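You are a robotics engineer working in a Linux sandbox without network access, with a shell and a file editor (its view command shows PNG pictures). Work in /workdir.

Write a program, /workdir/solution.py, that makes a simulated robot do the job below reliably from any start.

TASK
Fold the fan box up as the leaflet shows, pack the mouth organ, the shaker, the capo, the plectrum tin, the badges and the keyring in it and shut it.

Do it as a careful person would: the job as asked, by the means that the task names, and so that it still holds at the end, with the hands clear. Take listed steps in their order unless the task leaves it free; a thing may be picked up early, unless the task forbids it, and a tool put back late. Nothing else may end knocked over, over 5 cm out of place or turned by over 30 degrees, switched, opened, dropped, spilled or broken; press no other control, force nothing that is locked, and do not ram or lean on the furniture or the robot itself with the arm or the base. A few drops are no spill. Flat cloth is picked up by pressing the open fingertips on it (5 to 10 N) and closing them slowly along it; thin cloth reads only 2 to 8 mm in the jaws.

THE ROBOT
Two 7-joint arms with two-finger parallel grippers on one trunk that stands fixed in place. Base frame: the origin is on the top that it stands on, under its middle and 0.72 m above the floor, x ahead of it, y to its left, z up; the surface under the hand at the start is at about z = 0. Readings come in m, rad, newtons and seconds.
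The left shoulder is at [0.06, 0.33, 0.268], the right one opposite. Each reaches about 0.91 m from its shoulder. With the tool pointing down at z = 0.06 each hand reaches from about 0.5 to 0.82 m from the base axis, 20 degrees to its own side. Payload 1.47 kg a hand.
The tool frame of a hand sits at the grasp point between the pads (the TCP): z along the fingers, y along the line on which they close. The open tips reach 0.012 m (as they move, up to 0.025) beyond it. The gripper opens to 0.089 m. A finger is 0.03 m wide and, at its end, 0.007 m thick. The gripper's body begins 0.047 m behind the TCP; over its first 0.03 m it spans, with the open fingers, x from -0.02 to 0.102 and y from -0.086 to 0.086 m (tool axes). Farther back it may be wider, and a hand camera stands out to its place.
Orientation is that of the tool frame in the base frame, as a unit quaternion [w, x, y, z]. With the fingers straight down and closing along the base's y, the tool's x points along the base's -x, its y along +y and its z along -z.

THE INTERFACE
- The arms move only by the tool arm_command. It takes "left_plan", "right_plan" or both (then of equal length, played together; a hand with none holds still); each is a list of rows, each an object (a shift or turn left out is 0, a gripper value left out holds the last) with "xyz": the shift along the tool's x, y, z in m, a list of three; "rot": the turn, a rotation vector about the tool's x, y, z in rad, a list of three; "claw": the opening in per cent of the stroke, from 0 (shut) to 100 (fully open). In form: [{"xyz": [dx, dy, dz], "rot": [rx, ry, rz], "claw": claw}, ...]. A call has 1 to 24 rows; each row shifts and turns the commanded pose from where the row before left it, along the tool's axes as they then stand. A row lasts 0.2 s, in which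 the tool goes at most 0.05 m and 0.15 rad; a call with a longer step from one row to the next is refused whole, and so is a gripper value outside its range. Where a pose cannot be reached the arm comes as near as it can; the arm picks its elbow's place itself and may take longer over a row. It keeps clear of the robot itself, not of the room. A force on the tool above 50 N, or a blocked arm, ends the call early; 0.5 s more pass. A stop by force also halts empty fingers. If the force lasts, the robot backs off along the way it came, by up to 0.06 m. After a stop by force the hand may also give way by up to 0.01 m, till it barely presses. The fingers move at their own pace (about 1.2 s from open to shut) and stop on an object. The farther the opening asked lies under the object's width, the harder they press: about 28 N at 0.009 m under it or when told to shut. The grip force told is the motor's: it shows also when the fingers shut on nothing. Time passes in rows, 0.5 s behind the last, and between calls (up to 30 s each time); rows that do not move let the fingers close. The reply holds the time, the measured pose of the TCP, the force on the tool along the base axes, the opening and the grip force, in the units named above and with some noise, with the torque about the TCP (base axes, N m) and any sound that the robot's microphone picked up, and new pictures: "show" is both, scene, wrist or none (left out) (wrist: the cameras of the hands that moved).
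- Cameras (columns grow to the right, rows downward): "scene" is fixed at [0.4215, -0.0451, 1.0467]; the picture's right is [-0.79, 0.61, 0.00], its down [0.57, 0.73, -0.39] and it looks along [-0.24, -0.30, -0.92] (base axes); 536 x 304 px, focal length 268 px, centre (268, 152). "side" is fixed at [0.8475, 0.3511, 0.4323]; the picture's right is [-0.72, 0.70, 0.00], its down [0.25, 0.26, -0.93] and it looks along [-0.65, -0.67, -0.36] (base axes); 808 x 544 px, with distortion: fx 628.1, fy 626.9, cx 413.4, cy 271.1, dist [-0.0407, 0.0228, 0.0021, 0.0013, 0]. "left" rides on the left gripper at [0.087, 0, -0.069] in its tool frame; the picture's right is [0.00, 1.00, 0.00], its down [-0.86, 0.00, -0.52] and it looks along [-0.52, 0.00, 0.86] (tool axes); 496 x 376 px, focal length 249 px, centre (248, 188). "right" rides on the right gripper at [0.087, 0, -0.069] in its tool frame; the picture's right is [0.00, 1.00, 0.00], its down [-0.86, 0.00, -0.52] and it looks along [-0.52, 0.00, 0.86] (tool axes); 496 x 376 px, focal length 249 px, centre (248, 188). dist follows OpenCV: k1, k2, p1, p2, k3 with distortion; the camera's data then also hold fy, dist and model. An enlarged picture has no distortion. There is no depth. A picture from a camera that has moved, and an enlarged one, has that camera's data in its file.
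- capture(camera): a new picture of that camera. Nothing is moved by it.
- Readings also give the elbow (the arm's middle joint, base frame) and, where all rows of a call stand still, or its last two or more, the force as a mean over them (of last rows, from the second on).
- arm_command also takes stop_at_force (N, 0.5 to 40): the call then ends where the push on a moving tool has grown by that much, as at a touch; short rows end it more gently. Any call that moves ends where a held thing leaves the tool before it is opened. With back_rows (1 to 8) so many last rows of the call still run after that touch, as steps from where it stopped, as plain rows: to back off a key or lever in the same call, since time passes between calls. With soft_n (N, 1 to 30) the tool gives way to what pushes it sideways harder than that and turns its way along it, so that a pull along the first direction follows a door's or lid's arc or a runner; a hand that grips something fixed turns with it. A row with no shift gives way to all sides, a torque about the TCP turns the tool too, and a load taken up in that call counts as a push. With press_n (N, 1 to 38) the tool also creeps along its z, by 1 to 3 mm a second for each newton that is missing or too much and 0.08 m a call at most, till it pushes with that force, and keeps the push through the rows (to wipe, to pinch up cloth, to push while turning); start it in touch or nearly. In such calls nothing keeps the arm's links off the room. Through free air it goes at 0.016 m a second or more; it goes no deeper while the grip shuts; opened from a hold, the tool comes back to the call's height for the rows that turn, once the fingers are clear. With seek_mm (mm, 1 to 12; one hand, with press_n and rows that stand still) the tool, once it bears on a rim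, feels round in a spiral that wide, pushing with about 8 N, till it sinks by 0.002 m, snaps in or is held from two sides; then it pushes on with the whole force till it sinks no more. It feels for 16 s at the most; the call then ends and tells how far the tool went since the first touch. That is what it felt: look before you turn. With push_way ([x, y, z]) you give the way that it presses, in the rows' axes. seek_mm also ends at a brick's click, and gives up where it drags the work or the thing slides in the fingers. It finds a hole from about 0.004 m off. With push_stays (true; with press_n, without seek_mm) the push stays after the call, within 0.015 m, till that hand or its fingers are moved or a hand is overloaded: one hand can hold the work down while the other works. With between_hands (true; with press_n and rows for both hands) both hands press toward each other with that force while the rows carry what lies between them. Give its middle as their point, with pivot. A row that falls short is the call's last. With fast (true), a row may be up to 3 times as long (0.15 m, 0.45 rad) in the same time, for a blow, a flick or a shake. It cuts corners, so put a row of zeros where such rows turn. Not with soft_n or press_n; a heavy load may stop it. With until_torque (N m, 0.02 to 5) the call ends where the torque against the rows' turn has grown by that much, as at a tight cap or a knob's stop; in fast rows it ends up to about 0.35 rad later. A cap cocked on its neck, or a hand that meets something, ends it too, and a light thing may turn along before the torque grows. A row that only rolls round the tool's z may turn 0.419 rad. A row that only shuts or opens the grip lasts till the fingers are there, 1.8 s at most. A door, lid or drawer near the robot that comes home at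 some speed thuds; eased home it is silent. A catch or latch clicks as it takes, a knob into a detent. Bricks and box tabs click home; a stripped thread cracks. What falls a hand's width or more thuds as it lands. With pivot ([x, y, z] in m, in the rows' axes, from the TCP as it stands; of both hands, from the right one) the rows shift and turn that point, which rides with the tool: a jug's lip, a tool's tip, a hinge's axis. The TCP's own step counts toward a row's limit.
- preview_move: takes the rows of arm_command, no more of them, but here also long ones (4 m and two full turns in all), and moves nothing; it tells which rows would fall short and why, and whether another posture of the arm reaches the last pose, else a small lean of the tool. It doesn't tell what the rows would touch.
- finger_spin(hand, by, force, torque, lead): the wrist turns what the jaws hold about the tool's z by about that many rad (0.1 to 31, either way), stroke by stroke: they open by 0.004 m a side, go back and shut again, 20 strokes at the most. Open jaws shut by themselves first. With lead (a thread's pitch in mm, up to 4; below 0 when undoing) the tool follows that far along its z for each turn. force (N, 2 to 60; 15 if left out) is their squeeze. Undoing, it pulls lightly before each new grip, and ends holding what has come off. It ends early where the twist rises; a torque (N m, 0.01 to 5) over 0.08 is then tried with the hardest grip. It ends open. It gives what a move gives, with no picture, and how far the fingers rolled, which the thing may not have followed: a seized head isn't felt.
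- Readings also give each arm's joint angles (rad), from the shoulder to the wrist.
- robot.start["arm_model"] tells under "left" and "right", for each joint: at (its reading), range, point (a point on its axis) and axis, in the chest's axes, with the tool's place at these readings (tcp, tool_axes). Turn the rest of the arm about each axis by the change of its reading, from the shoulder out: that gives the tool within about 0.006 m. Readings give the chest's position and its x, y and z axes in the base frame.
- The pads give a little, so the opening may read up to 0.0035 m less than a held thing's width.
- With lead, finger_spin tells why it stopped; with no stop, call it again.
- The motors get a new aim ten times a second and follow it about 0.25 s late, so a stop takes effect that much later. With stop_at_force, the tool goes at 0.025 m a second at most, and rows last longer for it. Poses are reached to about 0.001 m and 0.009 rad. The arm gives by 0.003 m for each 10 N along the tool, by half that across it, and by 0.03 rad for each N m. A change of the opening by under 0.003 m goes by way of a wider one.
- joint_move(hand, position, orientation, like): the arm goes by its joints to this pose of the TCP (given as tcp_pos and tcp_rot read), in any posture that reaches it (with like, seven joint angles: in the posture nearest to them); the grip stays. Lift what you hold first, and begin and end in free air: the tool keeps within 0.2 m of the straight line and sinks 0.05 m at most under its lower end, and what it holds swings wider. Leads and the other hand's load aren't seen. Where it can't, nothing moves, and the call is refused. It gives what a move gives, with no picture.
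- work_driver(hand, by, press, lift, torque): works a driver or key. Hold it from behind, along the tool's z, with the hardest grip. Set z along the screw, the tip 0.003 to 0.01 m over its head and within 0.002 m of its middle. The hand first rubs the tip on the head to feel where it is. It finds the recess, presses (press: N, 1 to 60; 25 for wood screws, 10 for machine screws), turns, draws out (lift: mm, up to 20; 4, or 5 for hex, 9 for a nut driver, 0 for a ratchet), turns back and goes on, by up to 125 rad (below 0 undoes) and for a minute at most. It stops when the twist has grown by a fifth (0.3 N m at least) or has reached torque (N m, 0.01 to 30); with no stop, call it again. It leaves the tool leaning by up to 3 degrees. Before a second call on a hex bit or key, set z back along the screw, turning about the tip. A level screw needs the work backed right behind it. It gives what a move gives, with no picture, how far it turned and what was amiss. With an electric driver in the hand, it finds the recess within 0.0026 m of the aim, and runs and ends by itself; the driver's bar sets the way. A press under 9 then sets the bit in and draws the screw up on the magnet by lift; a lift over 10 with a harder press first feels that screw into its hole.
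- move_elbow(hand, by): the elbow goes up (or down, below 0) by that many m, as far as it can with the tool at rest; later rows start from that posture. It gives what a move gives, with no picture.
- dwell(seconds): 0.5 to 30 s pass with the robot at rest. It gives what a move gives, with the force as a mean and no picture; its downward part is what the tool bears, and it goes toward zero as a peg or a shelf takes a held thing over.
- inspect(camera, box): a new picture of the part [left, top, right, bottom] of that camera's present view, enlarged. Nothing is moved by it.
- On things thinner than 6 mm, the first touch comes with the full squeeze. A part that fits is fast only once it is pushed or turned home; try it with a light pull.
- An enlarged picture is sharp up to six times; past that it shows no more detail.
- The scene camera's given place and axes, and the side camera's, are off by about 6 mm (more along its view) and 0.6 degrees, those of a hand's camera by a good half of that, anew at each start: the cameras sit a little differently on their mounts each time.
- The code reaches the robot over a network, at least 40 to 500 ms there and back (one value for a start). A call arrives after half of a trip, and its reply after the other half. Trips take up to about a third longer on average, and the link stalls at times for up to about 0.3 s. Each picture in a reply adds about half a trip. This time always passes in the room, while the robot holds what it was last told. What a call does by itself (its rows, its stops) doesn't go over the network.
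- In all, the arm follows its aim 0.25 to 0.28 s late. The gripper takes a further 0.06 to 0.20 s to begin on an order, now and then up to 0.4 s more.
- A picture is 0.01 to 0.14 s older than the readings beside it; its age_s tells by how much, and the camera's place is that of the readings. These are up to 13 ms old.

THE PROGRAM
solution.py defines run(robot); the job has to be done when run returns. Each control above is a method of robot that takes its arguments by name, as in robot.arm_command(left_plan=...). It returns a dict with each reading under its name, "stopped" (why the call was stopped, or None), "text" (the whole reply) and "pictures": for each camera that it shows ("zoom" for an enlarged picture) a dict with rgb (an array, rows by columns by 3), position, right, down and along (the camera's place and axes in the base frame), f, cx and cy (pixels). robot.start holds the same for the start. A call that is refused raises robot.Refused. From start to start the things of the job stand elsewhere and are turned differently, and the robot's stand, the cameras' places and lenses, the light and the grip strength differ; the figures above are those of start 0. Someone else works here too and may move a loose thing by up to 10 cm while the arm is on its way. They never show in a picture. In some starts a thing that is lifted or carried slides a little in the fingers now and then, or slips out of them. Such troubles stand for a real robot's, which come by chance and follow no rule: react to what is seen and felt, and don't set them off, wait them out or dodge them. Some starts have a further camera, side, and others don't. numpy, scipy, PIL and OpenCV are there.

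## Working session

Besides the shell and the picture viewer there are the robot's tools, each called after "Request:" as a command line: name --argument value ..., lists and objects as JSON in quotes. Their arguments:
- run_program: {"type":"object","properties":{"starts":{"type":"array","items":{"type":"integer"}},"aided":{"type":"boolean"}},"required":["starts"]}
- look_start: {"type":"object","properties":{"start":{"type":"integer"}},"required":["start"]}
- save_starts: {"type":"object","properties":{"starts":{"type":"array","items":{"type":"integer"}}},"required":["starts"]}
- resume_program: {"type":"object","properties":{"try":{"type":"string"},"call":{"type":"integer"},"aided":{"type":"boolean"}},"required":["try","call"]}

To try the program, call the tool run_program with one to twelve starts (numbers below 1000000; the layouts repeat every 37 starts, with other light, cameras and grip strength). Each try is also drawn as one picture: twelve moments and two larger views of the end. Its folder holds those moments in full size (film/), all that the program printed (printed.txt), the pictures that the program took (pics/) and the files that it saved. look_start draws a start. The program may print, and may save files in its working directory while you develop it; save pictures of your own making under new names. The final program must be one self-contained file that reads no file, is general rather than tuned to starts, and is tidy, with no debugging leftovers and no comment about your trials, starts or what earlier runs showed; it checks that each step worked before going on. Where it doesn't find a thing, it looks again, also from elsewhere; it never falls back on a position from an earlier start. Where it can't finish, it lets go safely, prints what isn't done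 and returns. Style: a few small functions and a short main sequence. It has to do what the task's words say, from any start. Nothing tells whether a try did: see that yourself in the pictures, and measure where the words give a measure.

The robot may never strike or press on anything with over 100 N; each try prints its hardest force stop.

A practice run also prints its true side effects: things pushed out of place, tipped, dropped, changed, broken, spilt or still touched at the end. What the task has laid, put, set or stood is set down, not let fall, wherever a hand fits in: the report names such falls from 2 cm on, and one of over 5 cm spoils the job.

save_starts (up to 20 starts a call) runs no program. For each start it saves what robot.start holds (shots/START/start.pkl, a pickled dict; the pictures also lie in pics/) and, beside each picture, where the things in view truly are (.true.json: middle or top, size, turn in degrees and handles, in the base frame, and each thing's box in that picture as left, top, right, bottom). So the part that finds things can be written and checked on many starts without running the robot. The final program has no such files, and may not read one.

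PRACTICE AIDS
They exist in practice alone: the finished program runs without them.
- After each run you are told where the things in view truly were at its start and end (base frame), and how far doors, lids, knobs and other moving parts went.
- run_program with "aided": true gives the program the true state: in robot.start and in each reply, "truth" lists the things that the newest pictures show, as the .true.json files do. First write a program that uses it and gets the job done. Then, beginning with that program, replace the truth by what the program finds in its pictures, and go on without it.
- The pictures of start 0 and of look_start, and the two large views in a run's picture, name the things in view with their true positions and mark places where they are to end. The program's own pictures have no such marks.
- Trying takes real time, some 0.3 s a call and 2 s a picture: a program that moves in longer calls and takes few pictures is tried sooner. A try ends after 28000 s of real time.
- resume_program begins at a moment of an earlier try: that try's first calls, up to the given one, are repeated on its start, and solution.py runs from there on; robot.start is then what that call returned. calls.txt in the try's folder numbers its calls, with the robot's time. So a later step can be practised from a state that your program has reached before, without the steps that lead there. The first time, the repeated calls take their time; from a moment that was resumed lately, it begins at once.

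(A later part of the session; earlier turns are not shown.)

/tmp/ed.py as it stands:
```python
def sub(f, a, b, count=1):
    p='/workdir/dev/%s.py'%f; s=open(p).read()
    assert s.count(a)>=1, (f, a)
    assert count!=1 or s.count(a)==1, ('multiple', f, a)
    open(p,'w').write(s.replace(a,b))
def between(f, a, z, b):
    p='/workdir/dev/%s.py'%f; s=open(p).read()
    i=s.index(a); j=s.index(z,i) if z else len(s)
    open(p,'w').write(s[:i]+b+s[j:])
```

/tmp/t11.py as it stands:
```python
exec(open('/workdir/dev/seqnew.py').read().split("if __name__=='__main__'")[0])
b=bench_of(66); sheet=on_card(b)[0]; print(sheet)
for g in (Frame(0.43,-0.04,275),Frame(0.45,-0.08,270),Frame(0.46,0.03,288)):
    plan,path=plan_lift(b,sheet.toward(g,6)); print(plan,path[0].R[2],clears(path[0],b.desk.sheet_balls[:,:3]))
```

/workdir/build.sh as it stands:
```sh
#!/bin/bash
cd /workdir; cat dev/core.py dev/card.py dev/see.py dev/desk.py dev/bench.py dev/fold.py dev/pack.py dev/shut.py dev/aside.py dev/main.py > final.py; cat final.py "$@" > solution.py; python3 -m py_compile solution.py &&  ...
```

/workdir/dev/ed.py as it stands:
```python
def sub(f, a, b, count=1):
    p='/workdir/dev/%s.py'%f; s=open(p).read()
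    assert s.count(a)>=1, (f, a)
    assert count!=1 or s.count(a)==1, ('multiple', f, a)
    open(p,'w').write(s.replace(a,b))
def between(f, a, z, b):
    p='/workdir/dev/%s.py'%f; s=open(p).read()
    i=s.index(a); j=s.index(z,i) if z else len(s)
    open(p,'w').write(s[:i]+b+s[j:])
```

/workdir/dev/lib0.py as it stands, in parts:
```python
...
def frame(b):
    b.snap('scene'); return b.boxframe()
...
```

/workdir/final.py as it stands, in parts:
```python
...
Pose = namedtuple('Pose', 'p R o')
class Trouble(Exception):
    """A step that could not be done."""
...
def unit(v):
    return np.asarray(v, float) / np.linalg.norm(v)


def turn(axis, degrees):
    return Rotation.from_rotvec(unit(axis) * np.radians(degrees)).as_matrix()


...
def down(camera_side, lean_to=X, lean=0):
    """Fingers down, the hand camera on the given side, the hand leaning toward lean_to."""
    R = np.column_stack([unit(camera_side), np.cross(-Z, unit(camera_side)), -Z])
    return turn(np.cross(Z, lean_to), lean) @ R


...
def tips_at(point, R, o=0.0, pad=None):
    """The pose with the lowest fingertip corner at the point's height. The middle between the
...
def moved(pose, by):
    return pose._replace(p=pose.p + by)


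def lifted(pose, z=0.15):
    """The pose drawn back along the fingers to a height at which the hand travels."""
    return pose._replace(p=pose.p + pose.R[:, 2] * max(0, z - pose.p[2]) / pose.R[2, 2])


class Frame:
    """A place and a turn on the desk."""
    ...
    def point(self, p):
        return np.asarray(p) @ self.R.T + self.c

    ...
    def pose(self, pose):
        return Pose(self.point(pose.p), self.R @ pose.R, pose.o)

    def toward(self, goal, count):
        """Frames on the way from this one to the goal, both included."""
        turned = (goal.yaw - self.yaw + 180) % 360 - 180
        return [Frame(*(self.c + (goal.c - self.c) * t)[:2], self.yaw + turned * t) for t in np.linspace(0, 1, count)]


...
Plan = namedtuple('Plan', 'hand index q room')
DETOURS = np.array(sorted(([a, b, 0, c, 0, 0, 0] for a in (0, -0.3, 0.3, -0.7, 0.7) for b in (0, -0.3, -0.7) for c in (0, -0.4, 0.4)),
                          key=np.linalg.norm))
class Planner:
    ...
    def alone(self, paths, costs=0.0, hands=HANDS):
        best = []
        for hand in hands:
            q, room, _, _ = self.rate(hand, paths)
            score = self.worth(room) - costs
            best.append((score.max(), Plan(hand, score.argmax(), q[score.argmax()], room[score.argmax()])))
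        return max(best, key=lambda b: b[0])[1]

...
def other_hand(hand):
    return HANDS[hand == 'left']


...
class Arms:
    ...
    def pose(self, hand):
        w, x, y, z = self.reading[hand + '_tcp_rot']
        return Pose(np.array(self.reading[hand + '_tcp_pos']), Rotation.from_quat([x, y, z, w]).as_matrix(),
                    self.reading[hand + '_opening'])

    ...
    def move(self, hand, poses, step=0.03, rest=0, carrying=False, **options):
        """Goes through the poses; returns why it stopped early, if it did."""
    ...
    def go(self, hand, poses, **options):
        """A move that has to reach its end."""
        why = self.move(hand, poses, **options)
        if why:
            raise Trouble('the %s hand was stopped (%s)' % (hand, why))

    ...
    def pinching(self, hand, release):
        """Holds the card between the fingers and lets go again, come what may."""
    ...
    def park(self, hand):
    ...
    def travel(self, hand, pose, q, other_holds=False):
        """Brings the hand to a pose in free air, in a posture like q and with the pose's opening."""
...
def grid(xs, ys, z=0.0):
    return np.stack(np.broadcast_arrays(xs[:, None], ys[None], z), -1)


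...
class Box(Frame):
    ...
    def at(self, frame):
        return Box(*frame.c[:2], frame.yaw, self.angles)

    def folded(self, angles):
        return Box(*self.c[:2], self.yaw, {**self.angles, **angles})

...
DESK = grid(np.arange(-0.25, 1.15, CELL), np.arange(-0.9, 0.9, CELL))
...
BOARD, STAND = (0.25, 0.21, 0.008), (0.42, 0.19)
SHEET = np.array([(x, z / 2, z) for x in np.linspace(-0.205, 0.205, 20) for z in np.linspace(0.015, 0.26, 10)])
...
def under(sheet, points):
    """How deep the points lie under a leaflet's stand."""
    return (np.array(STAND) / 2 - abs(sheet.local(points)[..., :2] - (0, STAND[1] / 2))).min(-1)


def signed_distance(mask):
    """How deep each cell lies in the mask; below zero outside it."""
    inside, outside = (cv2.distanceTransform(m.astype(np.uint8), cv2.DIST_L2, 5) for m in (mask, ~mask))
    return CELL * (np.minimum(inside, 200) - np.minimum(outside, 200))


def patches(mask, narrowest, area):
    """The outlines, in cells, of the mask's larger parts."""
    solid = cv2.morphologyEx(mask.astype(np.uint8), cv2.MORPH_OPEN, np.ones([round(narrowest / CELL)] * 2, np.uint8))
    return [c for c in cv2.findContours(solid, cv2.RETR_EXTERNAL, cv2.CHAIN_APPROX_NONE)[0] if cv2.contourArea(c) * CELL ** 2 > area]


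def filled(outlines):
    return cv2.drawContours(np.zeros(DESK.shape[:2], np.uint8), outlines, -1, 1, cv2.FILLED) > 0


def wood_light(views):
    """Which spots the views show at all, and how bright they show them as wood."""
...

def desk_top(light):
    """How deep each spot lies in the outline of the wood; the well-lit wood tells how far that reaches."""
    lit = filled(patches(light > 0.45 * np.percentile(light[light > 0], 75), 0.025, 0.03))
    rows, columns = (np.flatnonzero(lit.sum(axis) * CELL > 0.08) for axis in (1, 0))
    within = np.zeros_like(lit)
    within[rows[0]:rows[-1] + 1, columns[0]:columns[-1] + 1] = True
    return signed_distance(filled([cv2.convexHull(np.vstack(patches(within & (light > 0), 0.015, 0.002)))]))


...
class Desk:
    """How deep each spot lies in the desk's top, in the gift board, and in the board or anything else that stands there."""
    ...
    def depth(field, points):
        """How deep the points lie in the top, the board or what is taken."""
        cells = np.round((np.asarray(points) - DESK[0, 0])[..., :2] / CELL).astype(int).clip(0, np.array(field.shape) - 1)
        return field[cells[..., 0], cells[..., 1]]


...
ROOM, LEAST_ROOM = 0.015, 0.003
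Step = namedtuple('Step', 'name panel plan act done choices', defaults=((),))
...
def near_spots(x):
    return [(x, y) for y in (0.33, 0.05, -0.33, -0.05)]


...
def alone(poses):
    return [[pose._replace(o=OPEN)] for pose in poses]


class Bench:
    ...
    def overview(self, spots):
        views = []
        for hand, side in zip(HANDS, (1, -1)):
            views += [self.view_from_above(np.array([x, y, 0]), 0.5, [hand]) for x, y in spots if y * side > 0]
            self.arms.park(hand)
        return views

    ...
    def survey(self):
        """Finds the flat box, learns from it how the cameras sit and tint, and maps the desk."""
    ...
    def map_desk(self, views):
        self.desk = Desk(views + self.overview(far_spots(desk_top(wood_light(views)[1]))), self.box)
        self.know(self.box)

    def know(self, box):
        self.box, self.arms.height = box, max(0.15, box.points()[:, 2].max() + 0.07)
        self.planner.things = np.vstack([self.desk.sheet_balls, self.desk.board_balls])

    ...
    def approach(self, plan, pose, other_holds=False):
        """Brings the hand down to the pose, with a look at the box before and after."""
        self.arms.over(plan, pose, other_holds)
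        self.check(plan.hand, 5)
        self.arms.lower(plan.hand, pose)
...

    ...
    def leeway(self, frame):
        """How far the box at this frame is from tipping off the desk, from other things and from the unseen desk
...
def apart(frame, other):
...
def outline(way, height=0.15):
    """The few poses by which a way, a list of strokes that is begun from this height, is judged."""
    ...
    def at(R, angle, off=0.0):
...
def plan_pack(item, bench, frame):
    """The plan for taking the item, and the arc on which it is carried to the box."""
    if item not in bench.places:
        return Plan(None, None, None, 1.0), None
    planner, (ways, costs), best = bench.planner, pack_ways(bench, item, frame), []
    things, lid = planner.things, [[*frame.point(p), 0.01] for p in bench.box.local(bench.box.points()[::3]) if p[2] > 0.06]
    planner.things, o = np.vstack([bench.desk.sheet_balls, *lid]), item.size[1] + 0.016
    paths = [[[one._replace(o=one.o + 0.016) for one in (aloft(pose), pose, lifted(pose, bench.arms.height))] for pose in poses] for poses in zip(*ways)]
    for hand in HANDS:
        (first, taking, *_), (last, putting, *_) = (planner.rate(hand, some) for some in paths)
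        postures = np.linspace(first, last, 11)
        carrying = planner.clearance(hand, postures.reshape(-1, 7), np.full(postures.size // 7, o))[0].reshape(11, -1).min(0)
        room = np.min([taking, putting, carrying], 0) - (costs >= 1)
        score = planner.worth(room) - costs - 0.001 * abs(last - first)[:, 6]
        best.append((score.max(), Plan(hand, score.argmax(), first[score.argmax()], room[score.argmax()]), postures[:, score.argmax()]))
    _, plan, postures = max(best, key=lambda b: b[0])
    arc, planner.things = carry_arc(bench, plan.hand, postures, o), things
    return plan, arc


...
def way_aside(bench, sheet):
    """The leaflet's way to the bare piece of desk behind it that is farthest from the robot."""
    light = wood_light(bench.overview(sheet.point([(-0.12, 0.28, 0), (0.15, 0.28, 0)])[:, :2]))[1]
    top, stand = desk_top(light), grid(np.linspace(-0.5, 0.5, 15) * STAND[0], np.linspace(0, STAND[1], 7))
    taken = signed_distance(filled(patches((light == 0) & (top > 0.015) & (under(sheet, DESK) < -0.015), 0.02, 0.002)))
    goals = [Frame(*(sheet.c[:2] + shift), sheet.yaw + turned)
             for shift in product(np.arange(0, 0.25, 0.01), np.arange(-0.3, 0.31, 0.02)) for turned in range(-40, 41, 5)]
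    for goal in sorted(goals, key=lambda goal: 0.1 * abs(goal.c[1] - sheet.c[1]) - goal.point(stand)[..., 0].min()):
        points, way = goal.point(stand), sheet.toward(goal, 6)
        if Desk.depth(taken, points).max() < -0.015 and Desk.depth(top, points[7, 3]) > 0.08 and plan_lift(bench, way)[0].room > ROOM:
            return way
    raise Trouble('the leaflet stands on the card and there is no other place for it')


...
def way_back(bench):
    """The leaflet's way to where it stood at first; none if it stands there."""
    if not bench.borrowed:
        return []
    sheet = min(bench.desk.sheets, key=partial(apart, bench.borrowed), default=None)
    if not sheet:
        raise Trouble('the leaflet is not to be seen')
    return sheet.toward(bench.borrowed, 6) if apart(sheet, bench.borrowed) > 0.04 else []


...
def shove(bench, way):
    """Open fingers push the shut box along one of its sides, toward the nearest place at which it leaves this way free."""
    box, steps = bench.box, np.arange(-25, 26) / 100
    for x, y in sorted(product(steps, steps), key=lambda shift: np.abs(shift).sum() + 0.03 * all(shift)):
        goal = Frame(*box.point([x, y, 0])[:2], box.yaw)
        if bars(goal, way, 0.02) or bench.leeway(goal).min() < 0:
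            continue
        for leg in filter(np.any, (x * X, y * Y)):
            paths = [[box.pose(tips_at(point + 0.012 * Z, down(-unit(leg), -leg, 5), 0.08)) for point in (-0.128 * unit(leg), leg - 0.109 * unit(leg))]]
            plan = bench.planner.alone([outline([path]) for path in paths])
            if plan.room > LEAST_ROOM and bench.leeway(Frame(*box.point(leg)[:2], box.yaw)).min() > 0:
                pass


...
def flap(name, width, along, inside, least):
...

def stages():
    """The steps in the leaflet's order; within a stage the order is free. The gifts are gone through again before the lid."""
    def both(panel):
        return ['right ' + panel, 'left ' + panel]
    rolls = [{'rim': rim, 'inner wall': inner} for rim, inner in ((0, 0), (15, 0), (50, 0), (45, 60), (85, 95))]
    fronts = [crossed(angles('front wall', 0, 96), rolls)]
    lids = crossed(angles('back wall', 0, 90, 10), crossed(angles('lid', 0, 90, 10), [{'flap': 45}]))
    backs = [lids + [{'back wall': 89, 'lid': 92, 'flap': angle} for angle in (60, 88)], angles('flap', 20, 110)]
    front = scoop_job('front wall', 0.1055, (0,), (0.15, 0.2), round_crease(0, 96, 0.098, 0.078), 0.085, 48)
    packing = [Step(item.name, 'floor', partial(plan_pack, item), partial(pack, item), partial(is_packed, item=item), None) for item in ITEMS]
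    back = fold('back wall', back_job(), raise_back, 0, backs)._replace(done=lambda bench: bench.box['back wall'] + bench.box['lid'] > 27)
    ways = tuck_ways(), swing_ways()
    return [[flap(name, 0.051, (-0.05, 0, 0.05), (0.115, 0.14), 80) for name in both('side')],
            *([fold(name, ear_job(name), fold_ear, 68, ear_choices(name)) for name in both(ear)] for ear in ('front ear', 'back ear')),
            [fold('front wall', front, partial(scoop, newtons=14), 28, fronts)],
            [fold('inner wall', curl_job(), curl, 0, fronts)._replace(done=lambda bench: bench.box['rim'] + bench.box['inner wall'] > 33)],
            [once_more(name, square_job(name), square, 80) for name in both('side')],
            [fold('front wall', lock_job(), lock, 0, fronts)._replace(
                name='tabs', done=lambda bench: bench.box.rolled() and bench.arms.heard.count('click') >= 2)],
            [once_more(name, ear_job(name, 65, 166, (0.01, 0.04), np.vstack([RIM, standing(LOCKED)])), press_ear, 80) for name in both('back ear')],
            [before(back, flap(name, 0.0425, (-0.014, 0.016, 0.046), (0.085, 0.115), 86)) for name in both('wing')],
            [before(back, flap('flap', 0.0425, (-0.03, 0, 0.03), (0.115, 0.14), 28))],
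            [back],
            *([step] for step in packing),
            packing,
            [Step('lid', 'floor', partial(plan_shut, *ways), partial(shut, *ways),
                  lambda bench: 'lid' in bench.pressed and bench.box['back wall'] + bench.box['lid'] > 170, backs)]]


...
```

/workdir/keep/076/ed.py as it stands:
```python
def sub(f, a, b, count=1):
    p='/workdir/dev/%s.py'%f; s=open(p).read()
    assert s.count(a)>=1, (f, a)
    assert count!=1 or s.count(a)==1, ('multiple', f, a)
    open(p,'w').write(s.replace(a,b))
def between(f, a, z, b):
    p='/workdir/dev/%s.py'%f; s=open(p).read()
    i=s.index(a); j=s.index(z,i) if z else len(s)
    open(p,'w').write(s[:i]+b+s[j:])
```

View /tmp/m.png

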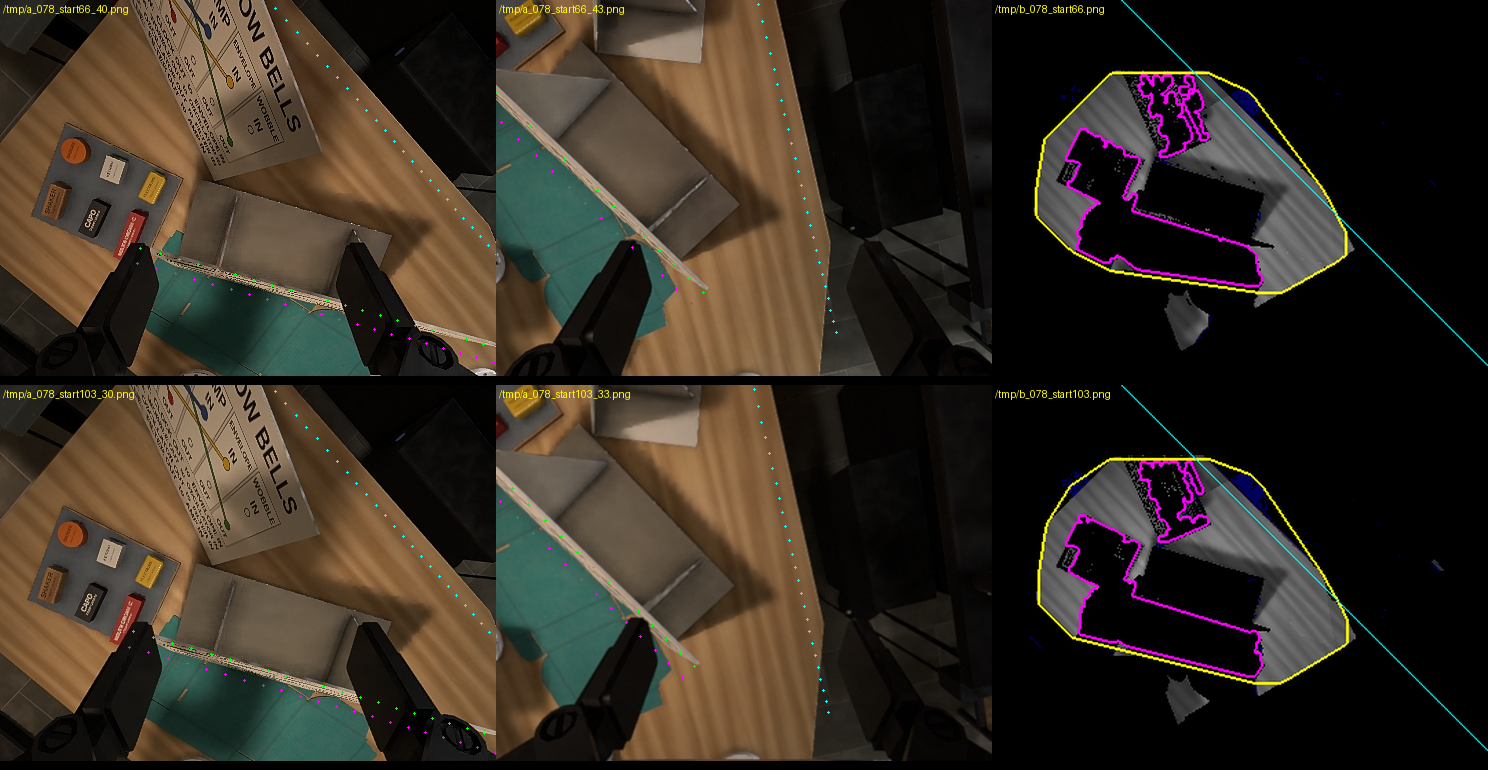

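```bash
cd /workdir && cat > dev/aside.py <<'E'


# ---------------------------------------------------------------- a leaflet that stands on the card

def on_card(bench):
    return [sheet for sheet in bench.desk.sheets if under(sheet, bench.box.points()).max() > 0.04]


def way_aside(bench, sheet):
    """The leaflet's way to the bare piece of desk behind it that is farthest from the robot."""
    light = wood_light(bench.overview(sheet.point([(-0.12, 0.28, 0), (0.15, 0.28, 0)])[:, :2]))[1]
    top, stand = desk_top(light * well_lit(light)), grid(np.linspace(-0.5, 0.5, 15) * STAND[0], np.linspace(0, STAND[1], 7))
    taken = signed_distance(filled(patches((light == 0) & (top > 0.015) & (under(sheet, DESK) < -0.015), 0.02, 0.002)))
    goals = [Frame(*(sheet.c[:2] + shift), sheet.yaw + turned)
             for shift in product(np.arange(0, 0.25, 0.01), np.arange(-0.3, 0.31, 0.02)) for turned in range(-40, 41, 5)]
    for goal in sorted(goals, key=lambda goal: 0.1 * abs(goal.c[1] - sheet.c[1]) - goal.point(stand)[..., 0].min()):
        points, way = goal.point(stand), sheet.toward(goal, 6)
        if Desk.depth(taken, points).max() < -0.02 and Desk.depth(top, points.mean((0, 1))) > 0.08 and plan_lift(bench, way)[0].room > ROOM:
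            return way
    raise Trouble('the leaflet stands on the card and there is no other place for it')


def plan_lift(bench, way):
    """The plan for carrying the leaflet by the middle of its upper edge, and the hand's path from above it to above it."""
    planner, slants = copy(bench.planner), np.array(list(product((0, 25, 45), (1, -1))))
    planner.things = bench.desk.board_balls
    grips = [Pose(np.array([0, 0.142, 0.258]), turn(X, -28.5) @ turn(Y, -side * slant) @ down(side * X), 0.07) for slant, side in slants]
    paths = [[way[0].pose(pose) for pose in above] + [frame.pose(grip) for frame in way] + [way[-1].pose(pose) for pose in above[::-1]]
             for grip in grips for above in [(moved(lifted(grip, 0.3), 0.05 * Z), lifted(grip, 0.3))]]
    plan = planner.alone(paths, 0.0003 * slants[:, 0])
    return plan, paths[plan.index]


def lift_sheet(bench, way):
    """Carries the leaflet just clear of the desk; a new map of the desk tells whether it got there."""
    arms, (plan, path) = bench.arms, plan_lift(bench, way)
    arms.park(other_hand(plan.hand))
    arms.travel(plan.hand, path[0], plan.q)
    with suppress(Trouble):
        arms.go(plan.hand, path[1:3], stop_at_force=5)
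        with arms.pinching(plan.hand, path[0].o):
            arms.go(plan.hand, [moved(pose, 0.012 * Z)._replace(o=0) for pose in path[2:-2]], step=0.012, carrying=True)
            arms.move(plan.hand, moved(path[-3], -0.002 * Z)._replace(o=0), carrying=True, stop_at_force=3)
    clear = lifted(arms.aim[plan.hand], 0.3)
    arms.move(plan.hand, [clear, moved(clear, 0.06 * Z)])


def set_aside(bench):
    sheet = on_card(bench)[0]
    bench.borrowed = bench.borrowed or sheet
    lift_sheet(bench, way_aside(bench, sheet))
    bench.survey()


def way_back(bench):
    """The way of a leaflet that has been set aside to where it stood at first; none if it stands there."""
    if not bench.borrowed:
        return []
    if not bench.desk.sheets:
        bench.map_desk(bench.overview(near_spots(0.36)))
        raise Trouble('the leaflet is not to be seen')
    sheet = min(bench.desk.sheets, key=partial(apart, bench.borrowed))
    return sheet.toward(bench.borrowed, 6) if apart(sheet, bench.borrowed) > 0.04 else []


def bars(frame, way, margin):
    """Whether the shut box at this frame is within the margin of the leaflet's way."""
    return max(under(sheet, frame.point(grid(*[np.linspace(-0.095, 0.095, 5)] * 2))).max() for sheet in way) > -margin


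def plan_shove(bench, way):
    """Open fingers push the shut box along one of its sides, toward the nearest place at which it leaves this way free."""
    box, steps = bench.box, np.arange(-25, 26) / 100
    for x, y in sorted(product(steps, steps), key=lambda shift: np.abs(shift).sum() + 0.03 * all(shift)):
        for leg in filter(np.any, (x * X, y * Y)):
            corner, goal = (Frame(*box.point(shift)[:2], box.yaw) for shift in (leg, (x, y, 0)))
            if bars(goal, way, 0.015) or min(*bench.leeway(goal), *bench.leeway(corner)) < 0:
                continue
            paths = [[box.pose(tips_at(point + 0.012 * Z, down(side * leg, -leg, 5), 0.08)) for point in (-0.128 * unit(leg), leg - 0.108 * unit(leg))]
                     for side in (1, -1)]
            plan = bench.planner.alone([outline([path, [lifted(path[-1])]]) for path in paths])
            if plan.room > LEAST_ROOM:
                return plan, paths[plan.index]
    raise Trouble('the box stands in the place of the leaflet')


def put_back(bench):
    arms, way = bench.arms, way_back(bench)
    if bars(bench.box, way, 0.003):
        plan, (start, end) = plan_shove(bench, way)
        arms.park(other_hand(plan.hand))
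        bench.approach(plan, start)
        arms.go(plan.hand, [end, moved(end, 0.012 * unit(start.p - end.p))], stop_at_force=15)
    else:
        lift_sheet(bench, way)
        bench.map_desk(bench.overview(near_spots(0.28)))
E
python3 - <<'E'
exec(open('/tmp/ed.py').read())
sub('desk','''def desk_top(light):''','''def well_lit(light):
    return light > 0.45 * np.percentile(light[light > 0], 75)


def desk_top(light):''')
sub('desk',"filled(patches(light > 0.45 * np.percentile(light[light > 0], 75), 0.025","filled(patches(well_lit(light), 0.025")
sub('main','''def stages():''','''def errand(name, act, wanted):
    """A step for which the box is not slid, and that is done unless it is wanted."""
    return Step(name, 'floor', lambda bench, frame: (ANYWHERE, None), act, lambda bench: not wanted(bench))


def stages():''')
sub('main',"    return [[flap(name, 0.051","    return [[errand('leaflet off the card', set_aside, on_card)],\n            [flap(name, 0.051")
sub('main',"> 170, backs)]]","> 170, backs)],\n            [errand('leaflet in its place', put_back, way_back)]]")
sub('pack',"return Plan(None, None, None, 1.0), None","return ANYWHERE, None")
sub('core',"DETOURS =","ANYWHERE = Plan(None, None, None, 1.0)\nDETOURS =")
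E
cat > /tmp/ov.py <<'E'

_stages = stages
stages = lambda: [_stages()[0], _stages()[-1]]
bars = lambda *a: False
E
./build.sh dev/trace.py /tmp/ov.py; sed -i 's/path\[0\]/path[2]/g' /tmp/t11.py; cat >> /tmp/t11.py <<'E'
aside=Frame(0.45,-0.1,270); d=b.desk
d.taken=signed_distance((under(aside,DESK)>0)|(d.board>0)); d.sheet_balls=np.array([[*p,0.017] for p in aside.point(SHEET)])
F={}
for v in AFTER.values(): F.update(v)
for f in (Frame(.3,.2,185),Frame(.3,.0,165),Frame(.26,.08,175),Frame(.34,.12,25),Frame(.28,-.08,185),Frame(.36,.22,150)):
    b.know(b.box.folded(F).at(f)); way=aside.toward(sheet,6); t=time.time(); out=[f]
    try:
      while bars(b.box,way,0.003):
        plan,(s,e)=plan_shove(b,way); by=e.p-s.p; by-=0.02*unit(by); b.know(b.box.at(Frame(*(b.box.c+by)[:2],b.box.yaw))); out+=[plan.hand,round(plan.room,3),b.box]
    except Trouble as e: out.append(e)
    print(out,round(time.time()-t))
E
OMP_NUM_THREADS=1 timeout 100 python3 /tmp/t11.py
```

```text
1867 final.py
```

Request:
run_program --starts '[103]'

```text
start 103: the program ran to its end; ended at 355 s after 141 calls; force stops 0; side effects: none; picture: runs/079_start103/film.png
truly, at the start (base frame, m): fan box middle [0.27, 0.25, 0.002], turned 146.0 degrees; mouth organ middle [0.452, 0.449, 0.019], turned -24.0 degrees; fan box inside top [0.269, 0.248, 0.003], turned 146.0 degrees; shaker middle [0.523, 0.592, 0.018], turned -23.0 degrees; capo middle [0.487, 0.521, 0.017], turned -28.0 degrees; plectrum tin middle [0.55, 0.4, 0.016], turned -29.0 degrees; badges middle [0.621, 0.543, 0.017], turned -26.0 degrees; keyring middle [0.586, 0.472, 0.018], turned -22.0 degrees; box leaflet middle [0.415, 0.136, 0.135], turned -107.0 degrees; fan box inner wall middle [0.369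, 0.394, 0.002], turned to -0.0 degrees (shut 90.0, open 0.0); gift board middle [0.528, 0.501, 0.004], turned -26.0 degrees; fan box wall top middle [0.353, 0.37, 0.002], turned to -0.2 degrees (shut 90.0, open 0.0); fan box left back ear middle [0.305, 0.084, 0.002], turned to 0.0 degrees (shut 90.0, open 0.0); fan box right front ear middle [0.236, 0.416, 0.002], turned to -0.0 degrees (shut 90.0, open 0.0); fan box front wall middle [0.337, 0.346, 0.002], turned to 0.1 degrees (shut 90.0, open 0.0); fan box left side middle [0.371, 0.181, 0.002], turned to -0.1 degrees (shut 90.0, open 0.0)
truly, at the end (base frame, m): fan box middle [0.27, 0.25, 0.002], turned 146.0 degrees; mouth organ middle [0.452, 0.449, 0.019], turned -24.0 degrees; fan box inside top [0.269, 0.248, 0.003], turned 146.0 degrees; shaker middle [0.523, 0.592, 0.018], turned -23.0 degrees; capo middle [0.487, 0.521, 0.017], turned -28.0 degrees; plectrum tin middle [0.55, 0.4, 0.016], turned -29.0 degrees; badges middle [0.621, 0.543, 0.017], turned -26.0 degrees; keyring middle [0.586, 0.472, 0.018], turned -22.0 degrees; box leaflet middle [0.425, 0.166, 0.138], turned -106.0 degrees; fan box back wall middle [0.204, 0.153, 0.002], turned to 0.0 degrees (shut 90.0, open 0.0); fan box lid middle [0.141, 0.061, 0.002], turned to -0.0 degrees (shut 90.0, open 0.0); fan box front wall middle [0.337, 0.346, 0.002], turned to 0.0 degrees (shut 90.0, open 0.0); fan box wall top middle [0.353, 0.37, 0.002], turned to -0.1 degrees (shut 90.0, open 0.0); fan box right side middle [0.17, 0.319, 0.002], turned to 0.0 degrees (shut 90.0, open 0.0); fan box left back ear middle [0.305, 0.084, 0.002], turned to -0.0 degrees (shut 90.0, open 0.0); fan box left side middle [0.371, 0.181, 0.002], turned to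 0.0 degrees (shut 90.0, open 0.0)
truly, parts that move: fan box inner wall turns from 90 (shut) to 0 (open) degrees: -0 at the start, -0 to 0.1 on the way, 0.1 at the end; fan box wall top turns from 90 (shut) to 0 (open) degrees: -0.2 at the start, -0.2 to -0.1 on the way, -0.1 at the end; fan box left back ear turns from 90 (shut) to 0 (open) degrees: 0 at the start, 0 to 0 on the way, -0 at the end; fan box right front ear turns from 90 (shut) to 0 (open) degrees: -0 at the start, -0 to -0 on the way, -0 at the end; fan box front wall turns from 90 (shut) to 0 (open) degrees: 0.1 at the start, 0 to 0.1 on the way, 0 at the end; fan box left side turns from 90 (shut) to 0 (open) degrees: -0.1 at the start, -0.1 to -0 on the way, 0 at the end; fan box left lid wing turns from 90 (shut) to 0 (open) degrees: -0 at the start, -0 to -0 on the way, 0 at the end; fan box right side turns from 90 (shut) to 0 (open) degrees: -0 at the start, -0 to -0 on the way, 0 at the end
t 354 n141 END real 237
```

```bash
cd /workdir; cat runs/079_start103/log.txt | head -100; cat dev/aside.py
```

```text
t  30 n 16   find_box (0.1707, 0.1239, 324.5) 0.44
t  54 n 26   find_box (0.2695, 0.2479, 505.3) 0.72
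t  91 n 38   box (0.2709, 0.2506, 505.4)   
t  91 n 38   sheets [(0.3300, 0.2100, 254.0)]
t  91 n 38 STAGE ['leaflet off the card'] real 69
t 106 n 44   lift (0.3300, 0.2100, 254.0) (0.5000, -0.0900, 294.0)
t 163 n 68   find_box (0.2703, 0.2511, 145.5) 0.98
t 194 n 80   box (0.2707, 0.2508, 145.3)   
t 194 n 80   sheets [(0.4700, -0.0050, 294.0)]
t 208 n 84   box (0.2706, 0.2504, 145.4) agree 0.95  
t 208 n 84 STAGE ['leaflet in its place'] real 148
t 208 n 84   lift (0.4700, -0.0050, 294.0) (0.3300, 0.2100, 254.0)
t 232 n 91       stopped ['left_plan'] stopped in row 1 (left hand): the force on the tool changed by as much as was asked; the commanded pose now lies on the row's line, as far along as the tool got
t 273 n107   box (0.2706, 0.2504, 145.4) agree 0.94  
t 273 n107   sheets [(0.2950, 0.0950, 256.0)]
t 280 n108     route right 2
t 280 n108     route right 2
t 285 n112   box (0.2709, 0.2505, 145.4) agree 0.75  
t 285 n112   lift (0.2950, 0.0950, 256.0) (0.3300, 0.2100, 254.0)
t 285 n112     route right 2
t 306 n120       stopped ['left_plan'] stopped in row 1 (left hand): the force on the tool changed by as much as was asked; the commanded pose now lies on the row's line, as far along as the tool got
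t 342 n136   box (0.2709, 0.2505, 145.4) agree 0.90  
t 342 n136   sheets [(0.3300, 0.1950, 254.0)]
t 350 n137     route right 2
t 350 n137     route right 2
t 354 n141   box (0.2707, 0.2503, 145.3) agree 0.70  
t 354 n141 END real 237


# ---------------------------------------------------------------- a leaflet that stands on the card

def on_card(bench):
    return [sheet for sheet in bench.desk.sheets if under(sheet, bench.box.points()).max() > 0.04]


def way_aside(bench, sheet):
    """The leaflet's way to the bare piece of desk behind it that is farthest from the robot."""
    light = wood_light(bench.overview(sheet.point([(-0.12, 0.28, 0), (0.15, 0.28, 0)])[:, :2]))[1]
    top, stand = desk_top(light * well_lit(light)), grid(np.linspace(-0.5, 0.5, 15) * STAND[0], np.linspace(0, STAND[1], 7))
    taken = signed_distance(filled(patches((light == 0) & (top > 0.015) & (under(sheet, DESK) < -0.015), 0.02, 0.002)))
    goals = [Frame(*(sheet.c[:2] + shift), sheet.yaw + turned)
             for shift in product(np.arange(0, 0.25, 0.01), np.arange(-0.3, 0.31, 0.02)) for turned in range(-40, 41, 5)]
    for goal in sorted(goals, key=lambda goal: 0.1 * abs(goal.c[1] - sheet.c[1]) - goal.point(stand)[..., 0].min()):
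        points, way = goal.point(stand), sheet.toward(goal, 6)
        if Desk.depth(taken, points).max() < -0.02 and Desk.depth(top, points.mean((0, 1))) > 0.08 and plan_lift(bench, way)[0].room > ROOM:
            return way
    raise Trouble('the leaflet stands on the card and there is no other place for it')


def plan_lift(bench, way):
    """The plan for carrying the leaflet by the middle of its upper edge, and the hand's path from above it to above it."""
    planner, slants = copy(bench.planner), np.array(list(product((0, 25, 45), (1, -1))))
    planner.things = bench.desk.board_balls
    grips = [Pose(np.array([0, 0.142, 0.258]), turn(X, -28.5) @ turn(Y, -side * slant) @ down(side * X), 0.07) for slant, side in slants]
    paths = [[way[0].pose(pose) for pose in above] + [frame.pose(grip) for frame in way] + [way[-1].pose(pose) for pose in above[::-1]]
             for grip in grips for above in [(moved(lifted(grip, 0.3), 0.05 * Z), lifted(grip, 0.3))]]
    plan = planner.alone(paths, 0.0003 * slants[:, 0])
    return plan, paths[plan.index]


def lift_sheet(bench, way):
    """Carries the leaflet just clear of the desk; a new map of the desk tells whether it got there."""
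    arms, (plan, path) = bench.arms, plan_lift(bench, way)
    arms.park(other_hand(plan.hand))
    arms.travel(plan.hand, path[0], plan.q)
    with suppress(Trouble):
        arms.go(plan.hand, path[1:3], stop_at_force=5)
        with arms.pinching(plan.hand, path[0].o):
            arms.go(plan.hand, [moved(pose, 0.012 * Z)._replace(o=0) for pose in path[2:-2]], step=0.012, carrying=True)
            arms.move(plan.hand, moved(path[-3], -0.002 * Z)._replace(o=0), carrying=True, stop_at_force=3)
    clear = lifted(arms.aim[plan.hand], 0.3)
    arms.move(plan.hand, [clear, moved(clear, 0.06 * Z)])


def set_aside(bench):
    sheet = on_card(bench)[0]
    bench.borrowed = bench.borrowed or sheet
    lift_sheet(bench, way_aside(bench, sheet))
    bench.survey()


def way_back(bench):
    """The way of a leaflet that has been set aside to where it stood at first; none if it stands there."""
    if not bench.borrowed:
        return []
    if not bench.desk.sheets:
        bench.map_desk(bench.overview(near_spots(0.36)))
        raise Trouble('the leaflet is not to be seen')
    sheet = min(bench.desk.sheets, key=partial(apart, bench.borrowed))
    return sheet.toward(bench.borrowed, 6) if apart(sheet, bench.borrowed) > 0.04 else []


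def bars(frame, way, margin):
    """Whether the shut box at this frame is within the margin of the leaflet's way."""
    return max(under(sheet, frame.point(grid(*[np.linspace(-0.095, 0.095, 5)] * 2))).max() for sheet in way) > -margin


def plan_shove(bench, way):
    """Open fingers push the shut box along one of its sides, toward the nearest place at which it leaves this way free."""
    box, steps = bench.box, np.arange(-25, 26) / 100
    for x, y in sorted(product(steps, steps), key=lambda shift: np.abs(shift).sum() + 0.03 * all(shift)):
        for leg in filter(np.any, (x * X, y * Y)):
            corner, goal = (Frame(*box.point(shift)[:2], box.yaw) for shift in (leg, (x, y, 0)))
            if bars(goal, way, 0.015) or min(*bench.leeway(goal), *bench.leeway(corner)) < 0:
                continue
            paths = [[box.pose(tips_at(point + 0.012 * Z, down(side * leg, -leg, 5), 0.08)) for point in (-0.128 * unit(leg), leg - 0.108 * unit(leg))]
                     for side in (1, -1)]
            plan = bench.planner.alone([outline([path, [lifted(path[-1])]]) for path in paths])
            if plan.room > LEAST_ROOM:
                return plan, paths[plan.index]
    raise Trouble('the box stands in the place of the leaflet')


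def put_back(bench):
    arms, way = bench.arms, way_back(bench)
    if bars(bench.box, way, 0.003):
        plan, (start, end) = plan_shove(bench, way)
        arms.park(other_hand(plan.hand))
        bench.approach(plan, start)
        arms.go(plan.hand, [end, moved(end, 0.012 * unit(start.p - end.p))], stop_at_force=15)
    else:
        lift_sheet(bench, way)
        bench.map_desk(bench.overview(near_spots(0.28)))
```

```bash
cd /workdir; cat /tmp/t11.py; cat /tmp/ov.py; cat build.sh; cat dev/main.py
```

```text
exec(open('/workdir/dev/seqnew.py').read().split("if __name__=='__main__'")[0])
b=bench_of(66); sheet=on_card(b)[0]; print(sheet)
for g in (Frame(0.43,-0.04,275),Frame(0.45,-0.08,270),Frame(0.46,0.03,288)):
    plan,path=plan_lift(b,sheet.toward(g,6)); print(plan,path[2].R[2],clears(path[2],b.desk.sheet_balls[:,:3]))
aside=Frame(0.45,-0.1,270); d=b.desk
d.taken=signed_distance((under(aside,DESK)>0)|(d.board>0)); d.sheet_balls=np.array([[*p,0.017] for p in aside.point(SHEET)])
F={}
for v in AFTER.values(): F.update(v)
for f in (Frame(.3,.2,185),Frame(.3,.0,165),Frame(.26,.08,175),Frame(.34,.12,25),Frame(.28,-.08,185),Frame(.36,.22,150)):
    b.know(b.box.folded(F).at(f)); way=aside.toward(sheet,6); t=time.time(); out=[f]
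    try:
      while bars(b.box,way,0.003):
        plan,(s,e)=plan_shove(b,way); by=e.p-s.p; by-=0.02*unit(by); b.know(b.box.at(Frame(*(b.box.c+by)[:2],b.box.yaw))); out+=[plan.hand,round(plan.room,3),b.box]
    except Trouble as e: out.append(e)
    print(out,round(time.time()-t))

_stages = stages
stages = lambda: [_stages()[0], _stages()[-1]]
bars = lambda *a: False
#!/bin/bash
cd /workdir; cat dev/core.py dev/card.py dev/see.py dev/desk.py dev/bench.py dev/fold.py dev/pack.py dev/shut.py dev/aside.py dev/main.py > final.py; cat final.py "$@" > solution.py; python3 -m py_compile solution.py && wc -l final.py


# ---------------------------------------------------------------- the job

def fold(name, job, act, least, choices=None):
    """The step that is done once the named panel stands at the least angle."""
    return Step(name, name, lambda bench, frame: bench.plan(job, frame), lambda bench: act(bench, job, name),
                lambda bench: bench.box[name] > least, choices or [angles(name, 0, 130)])


def flap(name, width, along, inside, least):
    ears = [ear for ear, panel in PANELS.items() if panel.parent == name]
    choices = [crossed(angles(name, 0, 130), [dict.fromkeys(ears, angle) for angle in (0, -20, -40)[:len(ears) + 1]])]
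    return fold(name, scoop_job(name, width, along, inside, round_crease(0, 96, width - 0.008)), scoop, least, choices)


def ear_choices(name):
    return [crossed(angles(name, -50, 110, 8), angles(PANELS[name].parent, 74, 94, 10))]


def once_more(name, job, act, least):
    """The step in which a panel that has sprung back a little is pressed again."""
    return fold(name, job, act, least)._replace(done=lambda bench: name in bench.pressed and bench.box[name] > least)


def before(following, step):
    """The step, with little room at places where its raised panel would bar the box's way to the following one."""
    def plan(bench, frame):
        (work, hold), ahead = step.plan(bench, frame), copy(bench)
        ahead.box = bench.box.at(frame).folded({step.panel: 45})
        barred = work.room > 0.005 and ahead.station([following], 30, 0.045, 0.005)[0] < 0.005
        return work._replace(room=0.004 + work.room / 20) if barred else work, hold
    return step._replace(plan=plan)


def errand(name, act, wanted):
    """A step for which the box is not slid, and that is done unless it is wanted."""
    return Step(name, 'floor', lambda bench, frame: (ANYWHERE, None), act, lambda bench: not wanted(bench))


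def stages():
    """The steps in the leaflet's order; within a stage the order is free. The gifts are gone through again before the lid."""
    def both(panel):
        return ['right ' + panel, 'left ' + panel]
    rolls = [{'rim': rim, 'inner wall': inner} for rim, inner in ((0, 0), (15, 0), (50, 0), (45, 60), (85, 95))]
    fronts = [crossed(angles('front wall', 0, 96), rolls)]
    lids = crossed(angles('back wall', 0, 90, 10), crossed(angles('lid', 0, 90, 10), [{'flap': 45}]))
    backs = [lids + [{'back wall': 89, 'lid': 92, 'flap': angle} for angle in (60, 88)], angles('flap', 20, 110)]
    front = scoop_job('front wall', 0.1055, (0,), (0.15, 0.2), round_crease(0, 96, 0.098, 0.078), 0.085, 48)
    packing = [Step(item.name, 'floor', partial(plan_pack, item), partial(pack, item), partial(is_packed, item=item), None) for item in ITEMS]
    back = fold('back wall', back_job(), raise_back, 0, backs)._replace(done=lambda bench: bench.box['back wall'] + bench.box['lid'] > 27)
    ways = tuck_ways(), swing_ways()
    return [[errand('leaflet off the card', set_aside, on_card)],
            [flap(name, 0.051, (-0.05, 0, 0.05), (0.115, 0.14), 80) for name in both('side')],
            *([fold(name, ear_job(name), fold_ear, 68, ear_choices(name)) for name in both(ear)] for ear in ('front ear', 'back ear')),
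            [fold('front wall', front, partial(scoop, newtons=14), 28, fronts)],
            [fold('inner wall', curl_job(), curl, 0, fronts)._replace(done=lambda bench: bench.box['rim'] + bench.box['inner wall'] > 33)],
            [once_more(name, square_job(name), square, 80) for name in both('side')],
            [fold('front wall', lock_job(), lock, 0, fronts)._replace(
                name='tabs', done=lambda bench: bench.box.rolled() and bench.arms.heard.count('click') >= 2)],
            [once_more(name, ear_job(name, 65, 166, (0.01, 0.04), np.vstack([RIM, standing(LOCKED)])), press_ear, 80) for name in both('back ear')],
            [before(back, flap(name, 0.0425, (-0.014, 0.016, 0.046), (0.085, 0.115), 86)) for name in both('wing')],
            [before(back, flap('flap', 0.0425, (-0.03, 0, 0.03), (0.115, 0.14), 28))],
            [back],
            *([step] for step in packing),
            packing,
            [Step('lid', 'floor', partial(plan_shut, *ways), partial(shut, *ways),
                  lambda bench: 'lid' in bench.pressed and bench.box['back wall'] + bench.box['lid'] > 170, backs)],
            [errand('leaflet in its place', put_back, way_back)]]


def work_through(bench, stage, later):
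    """Does a step of the stage, or makes room for one, and looks at what came of it, till all are done.
    With every slide that has been made for a step, less room will do."""
    trouble, unseen, slides = 'the card does not stay', None, 0
    for _ in range(8 + 4 * len(stage)):
        try:
            if unseen is not None:
                bench.look(unseen)
            rooms = sorted(((step.plan(bench, bench.box)[0].room, step) for step in stage if not step.done(bench)), key=lambda r: -r[0])
            if not rooms:
                return
            (room, step), unseen = rooms[0], ()
            room *= bench.leeway(bench.box)[0] > -0.01
            enough, slides = max(0.01 * 0.6 ** slides, LEAST_ROOM), slides + 1
            if room > enough or not bench.make_room([step for _, step in rooms] + later, room):
                unseen, slides = step.choices, 0
                step.act(bench)
        except Trouble as error:
            trouble, unseen = error, unseen or ()
            for hand in HANDS:
                with suppress(Trouble):
                    bench.arms.park(hand)
    raise Trouble(trouble)


def run(robot):
    bench, todo = Bench(robot), stages()
    try:
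        bench.survey()
        while todo:
            work_through(bench, todo[0], sum(todo[1:], []))
            todo.pop(0)
    except Trouble as trouble:
        print('Stopped, because %s. Not done: %s.' % (trouble, ', '.join(dict.fromkeys(step.name for step in sum(todo, [])))))
    for hand in HANDS:
        with suppress(Trouble):
            bench.arms.rise(hand)
```

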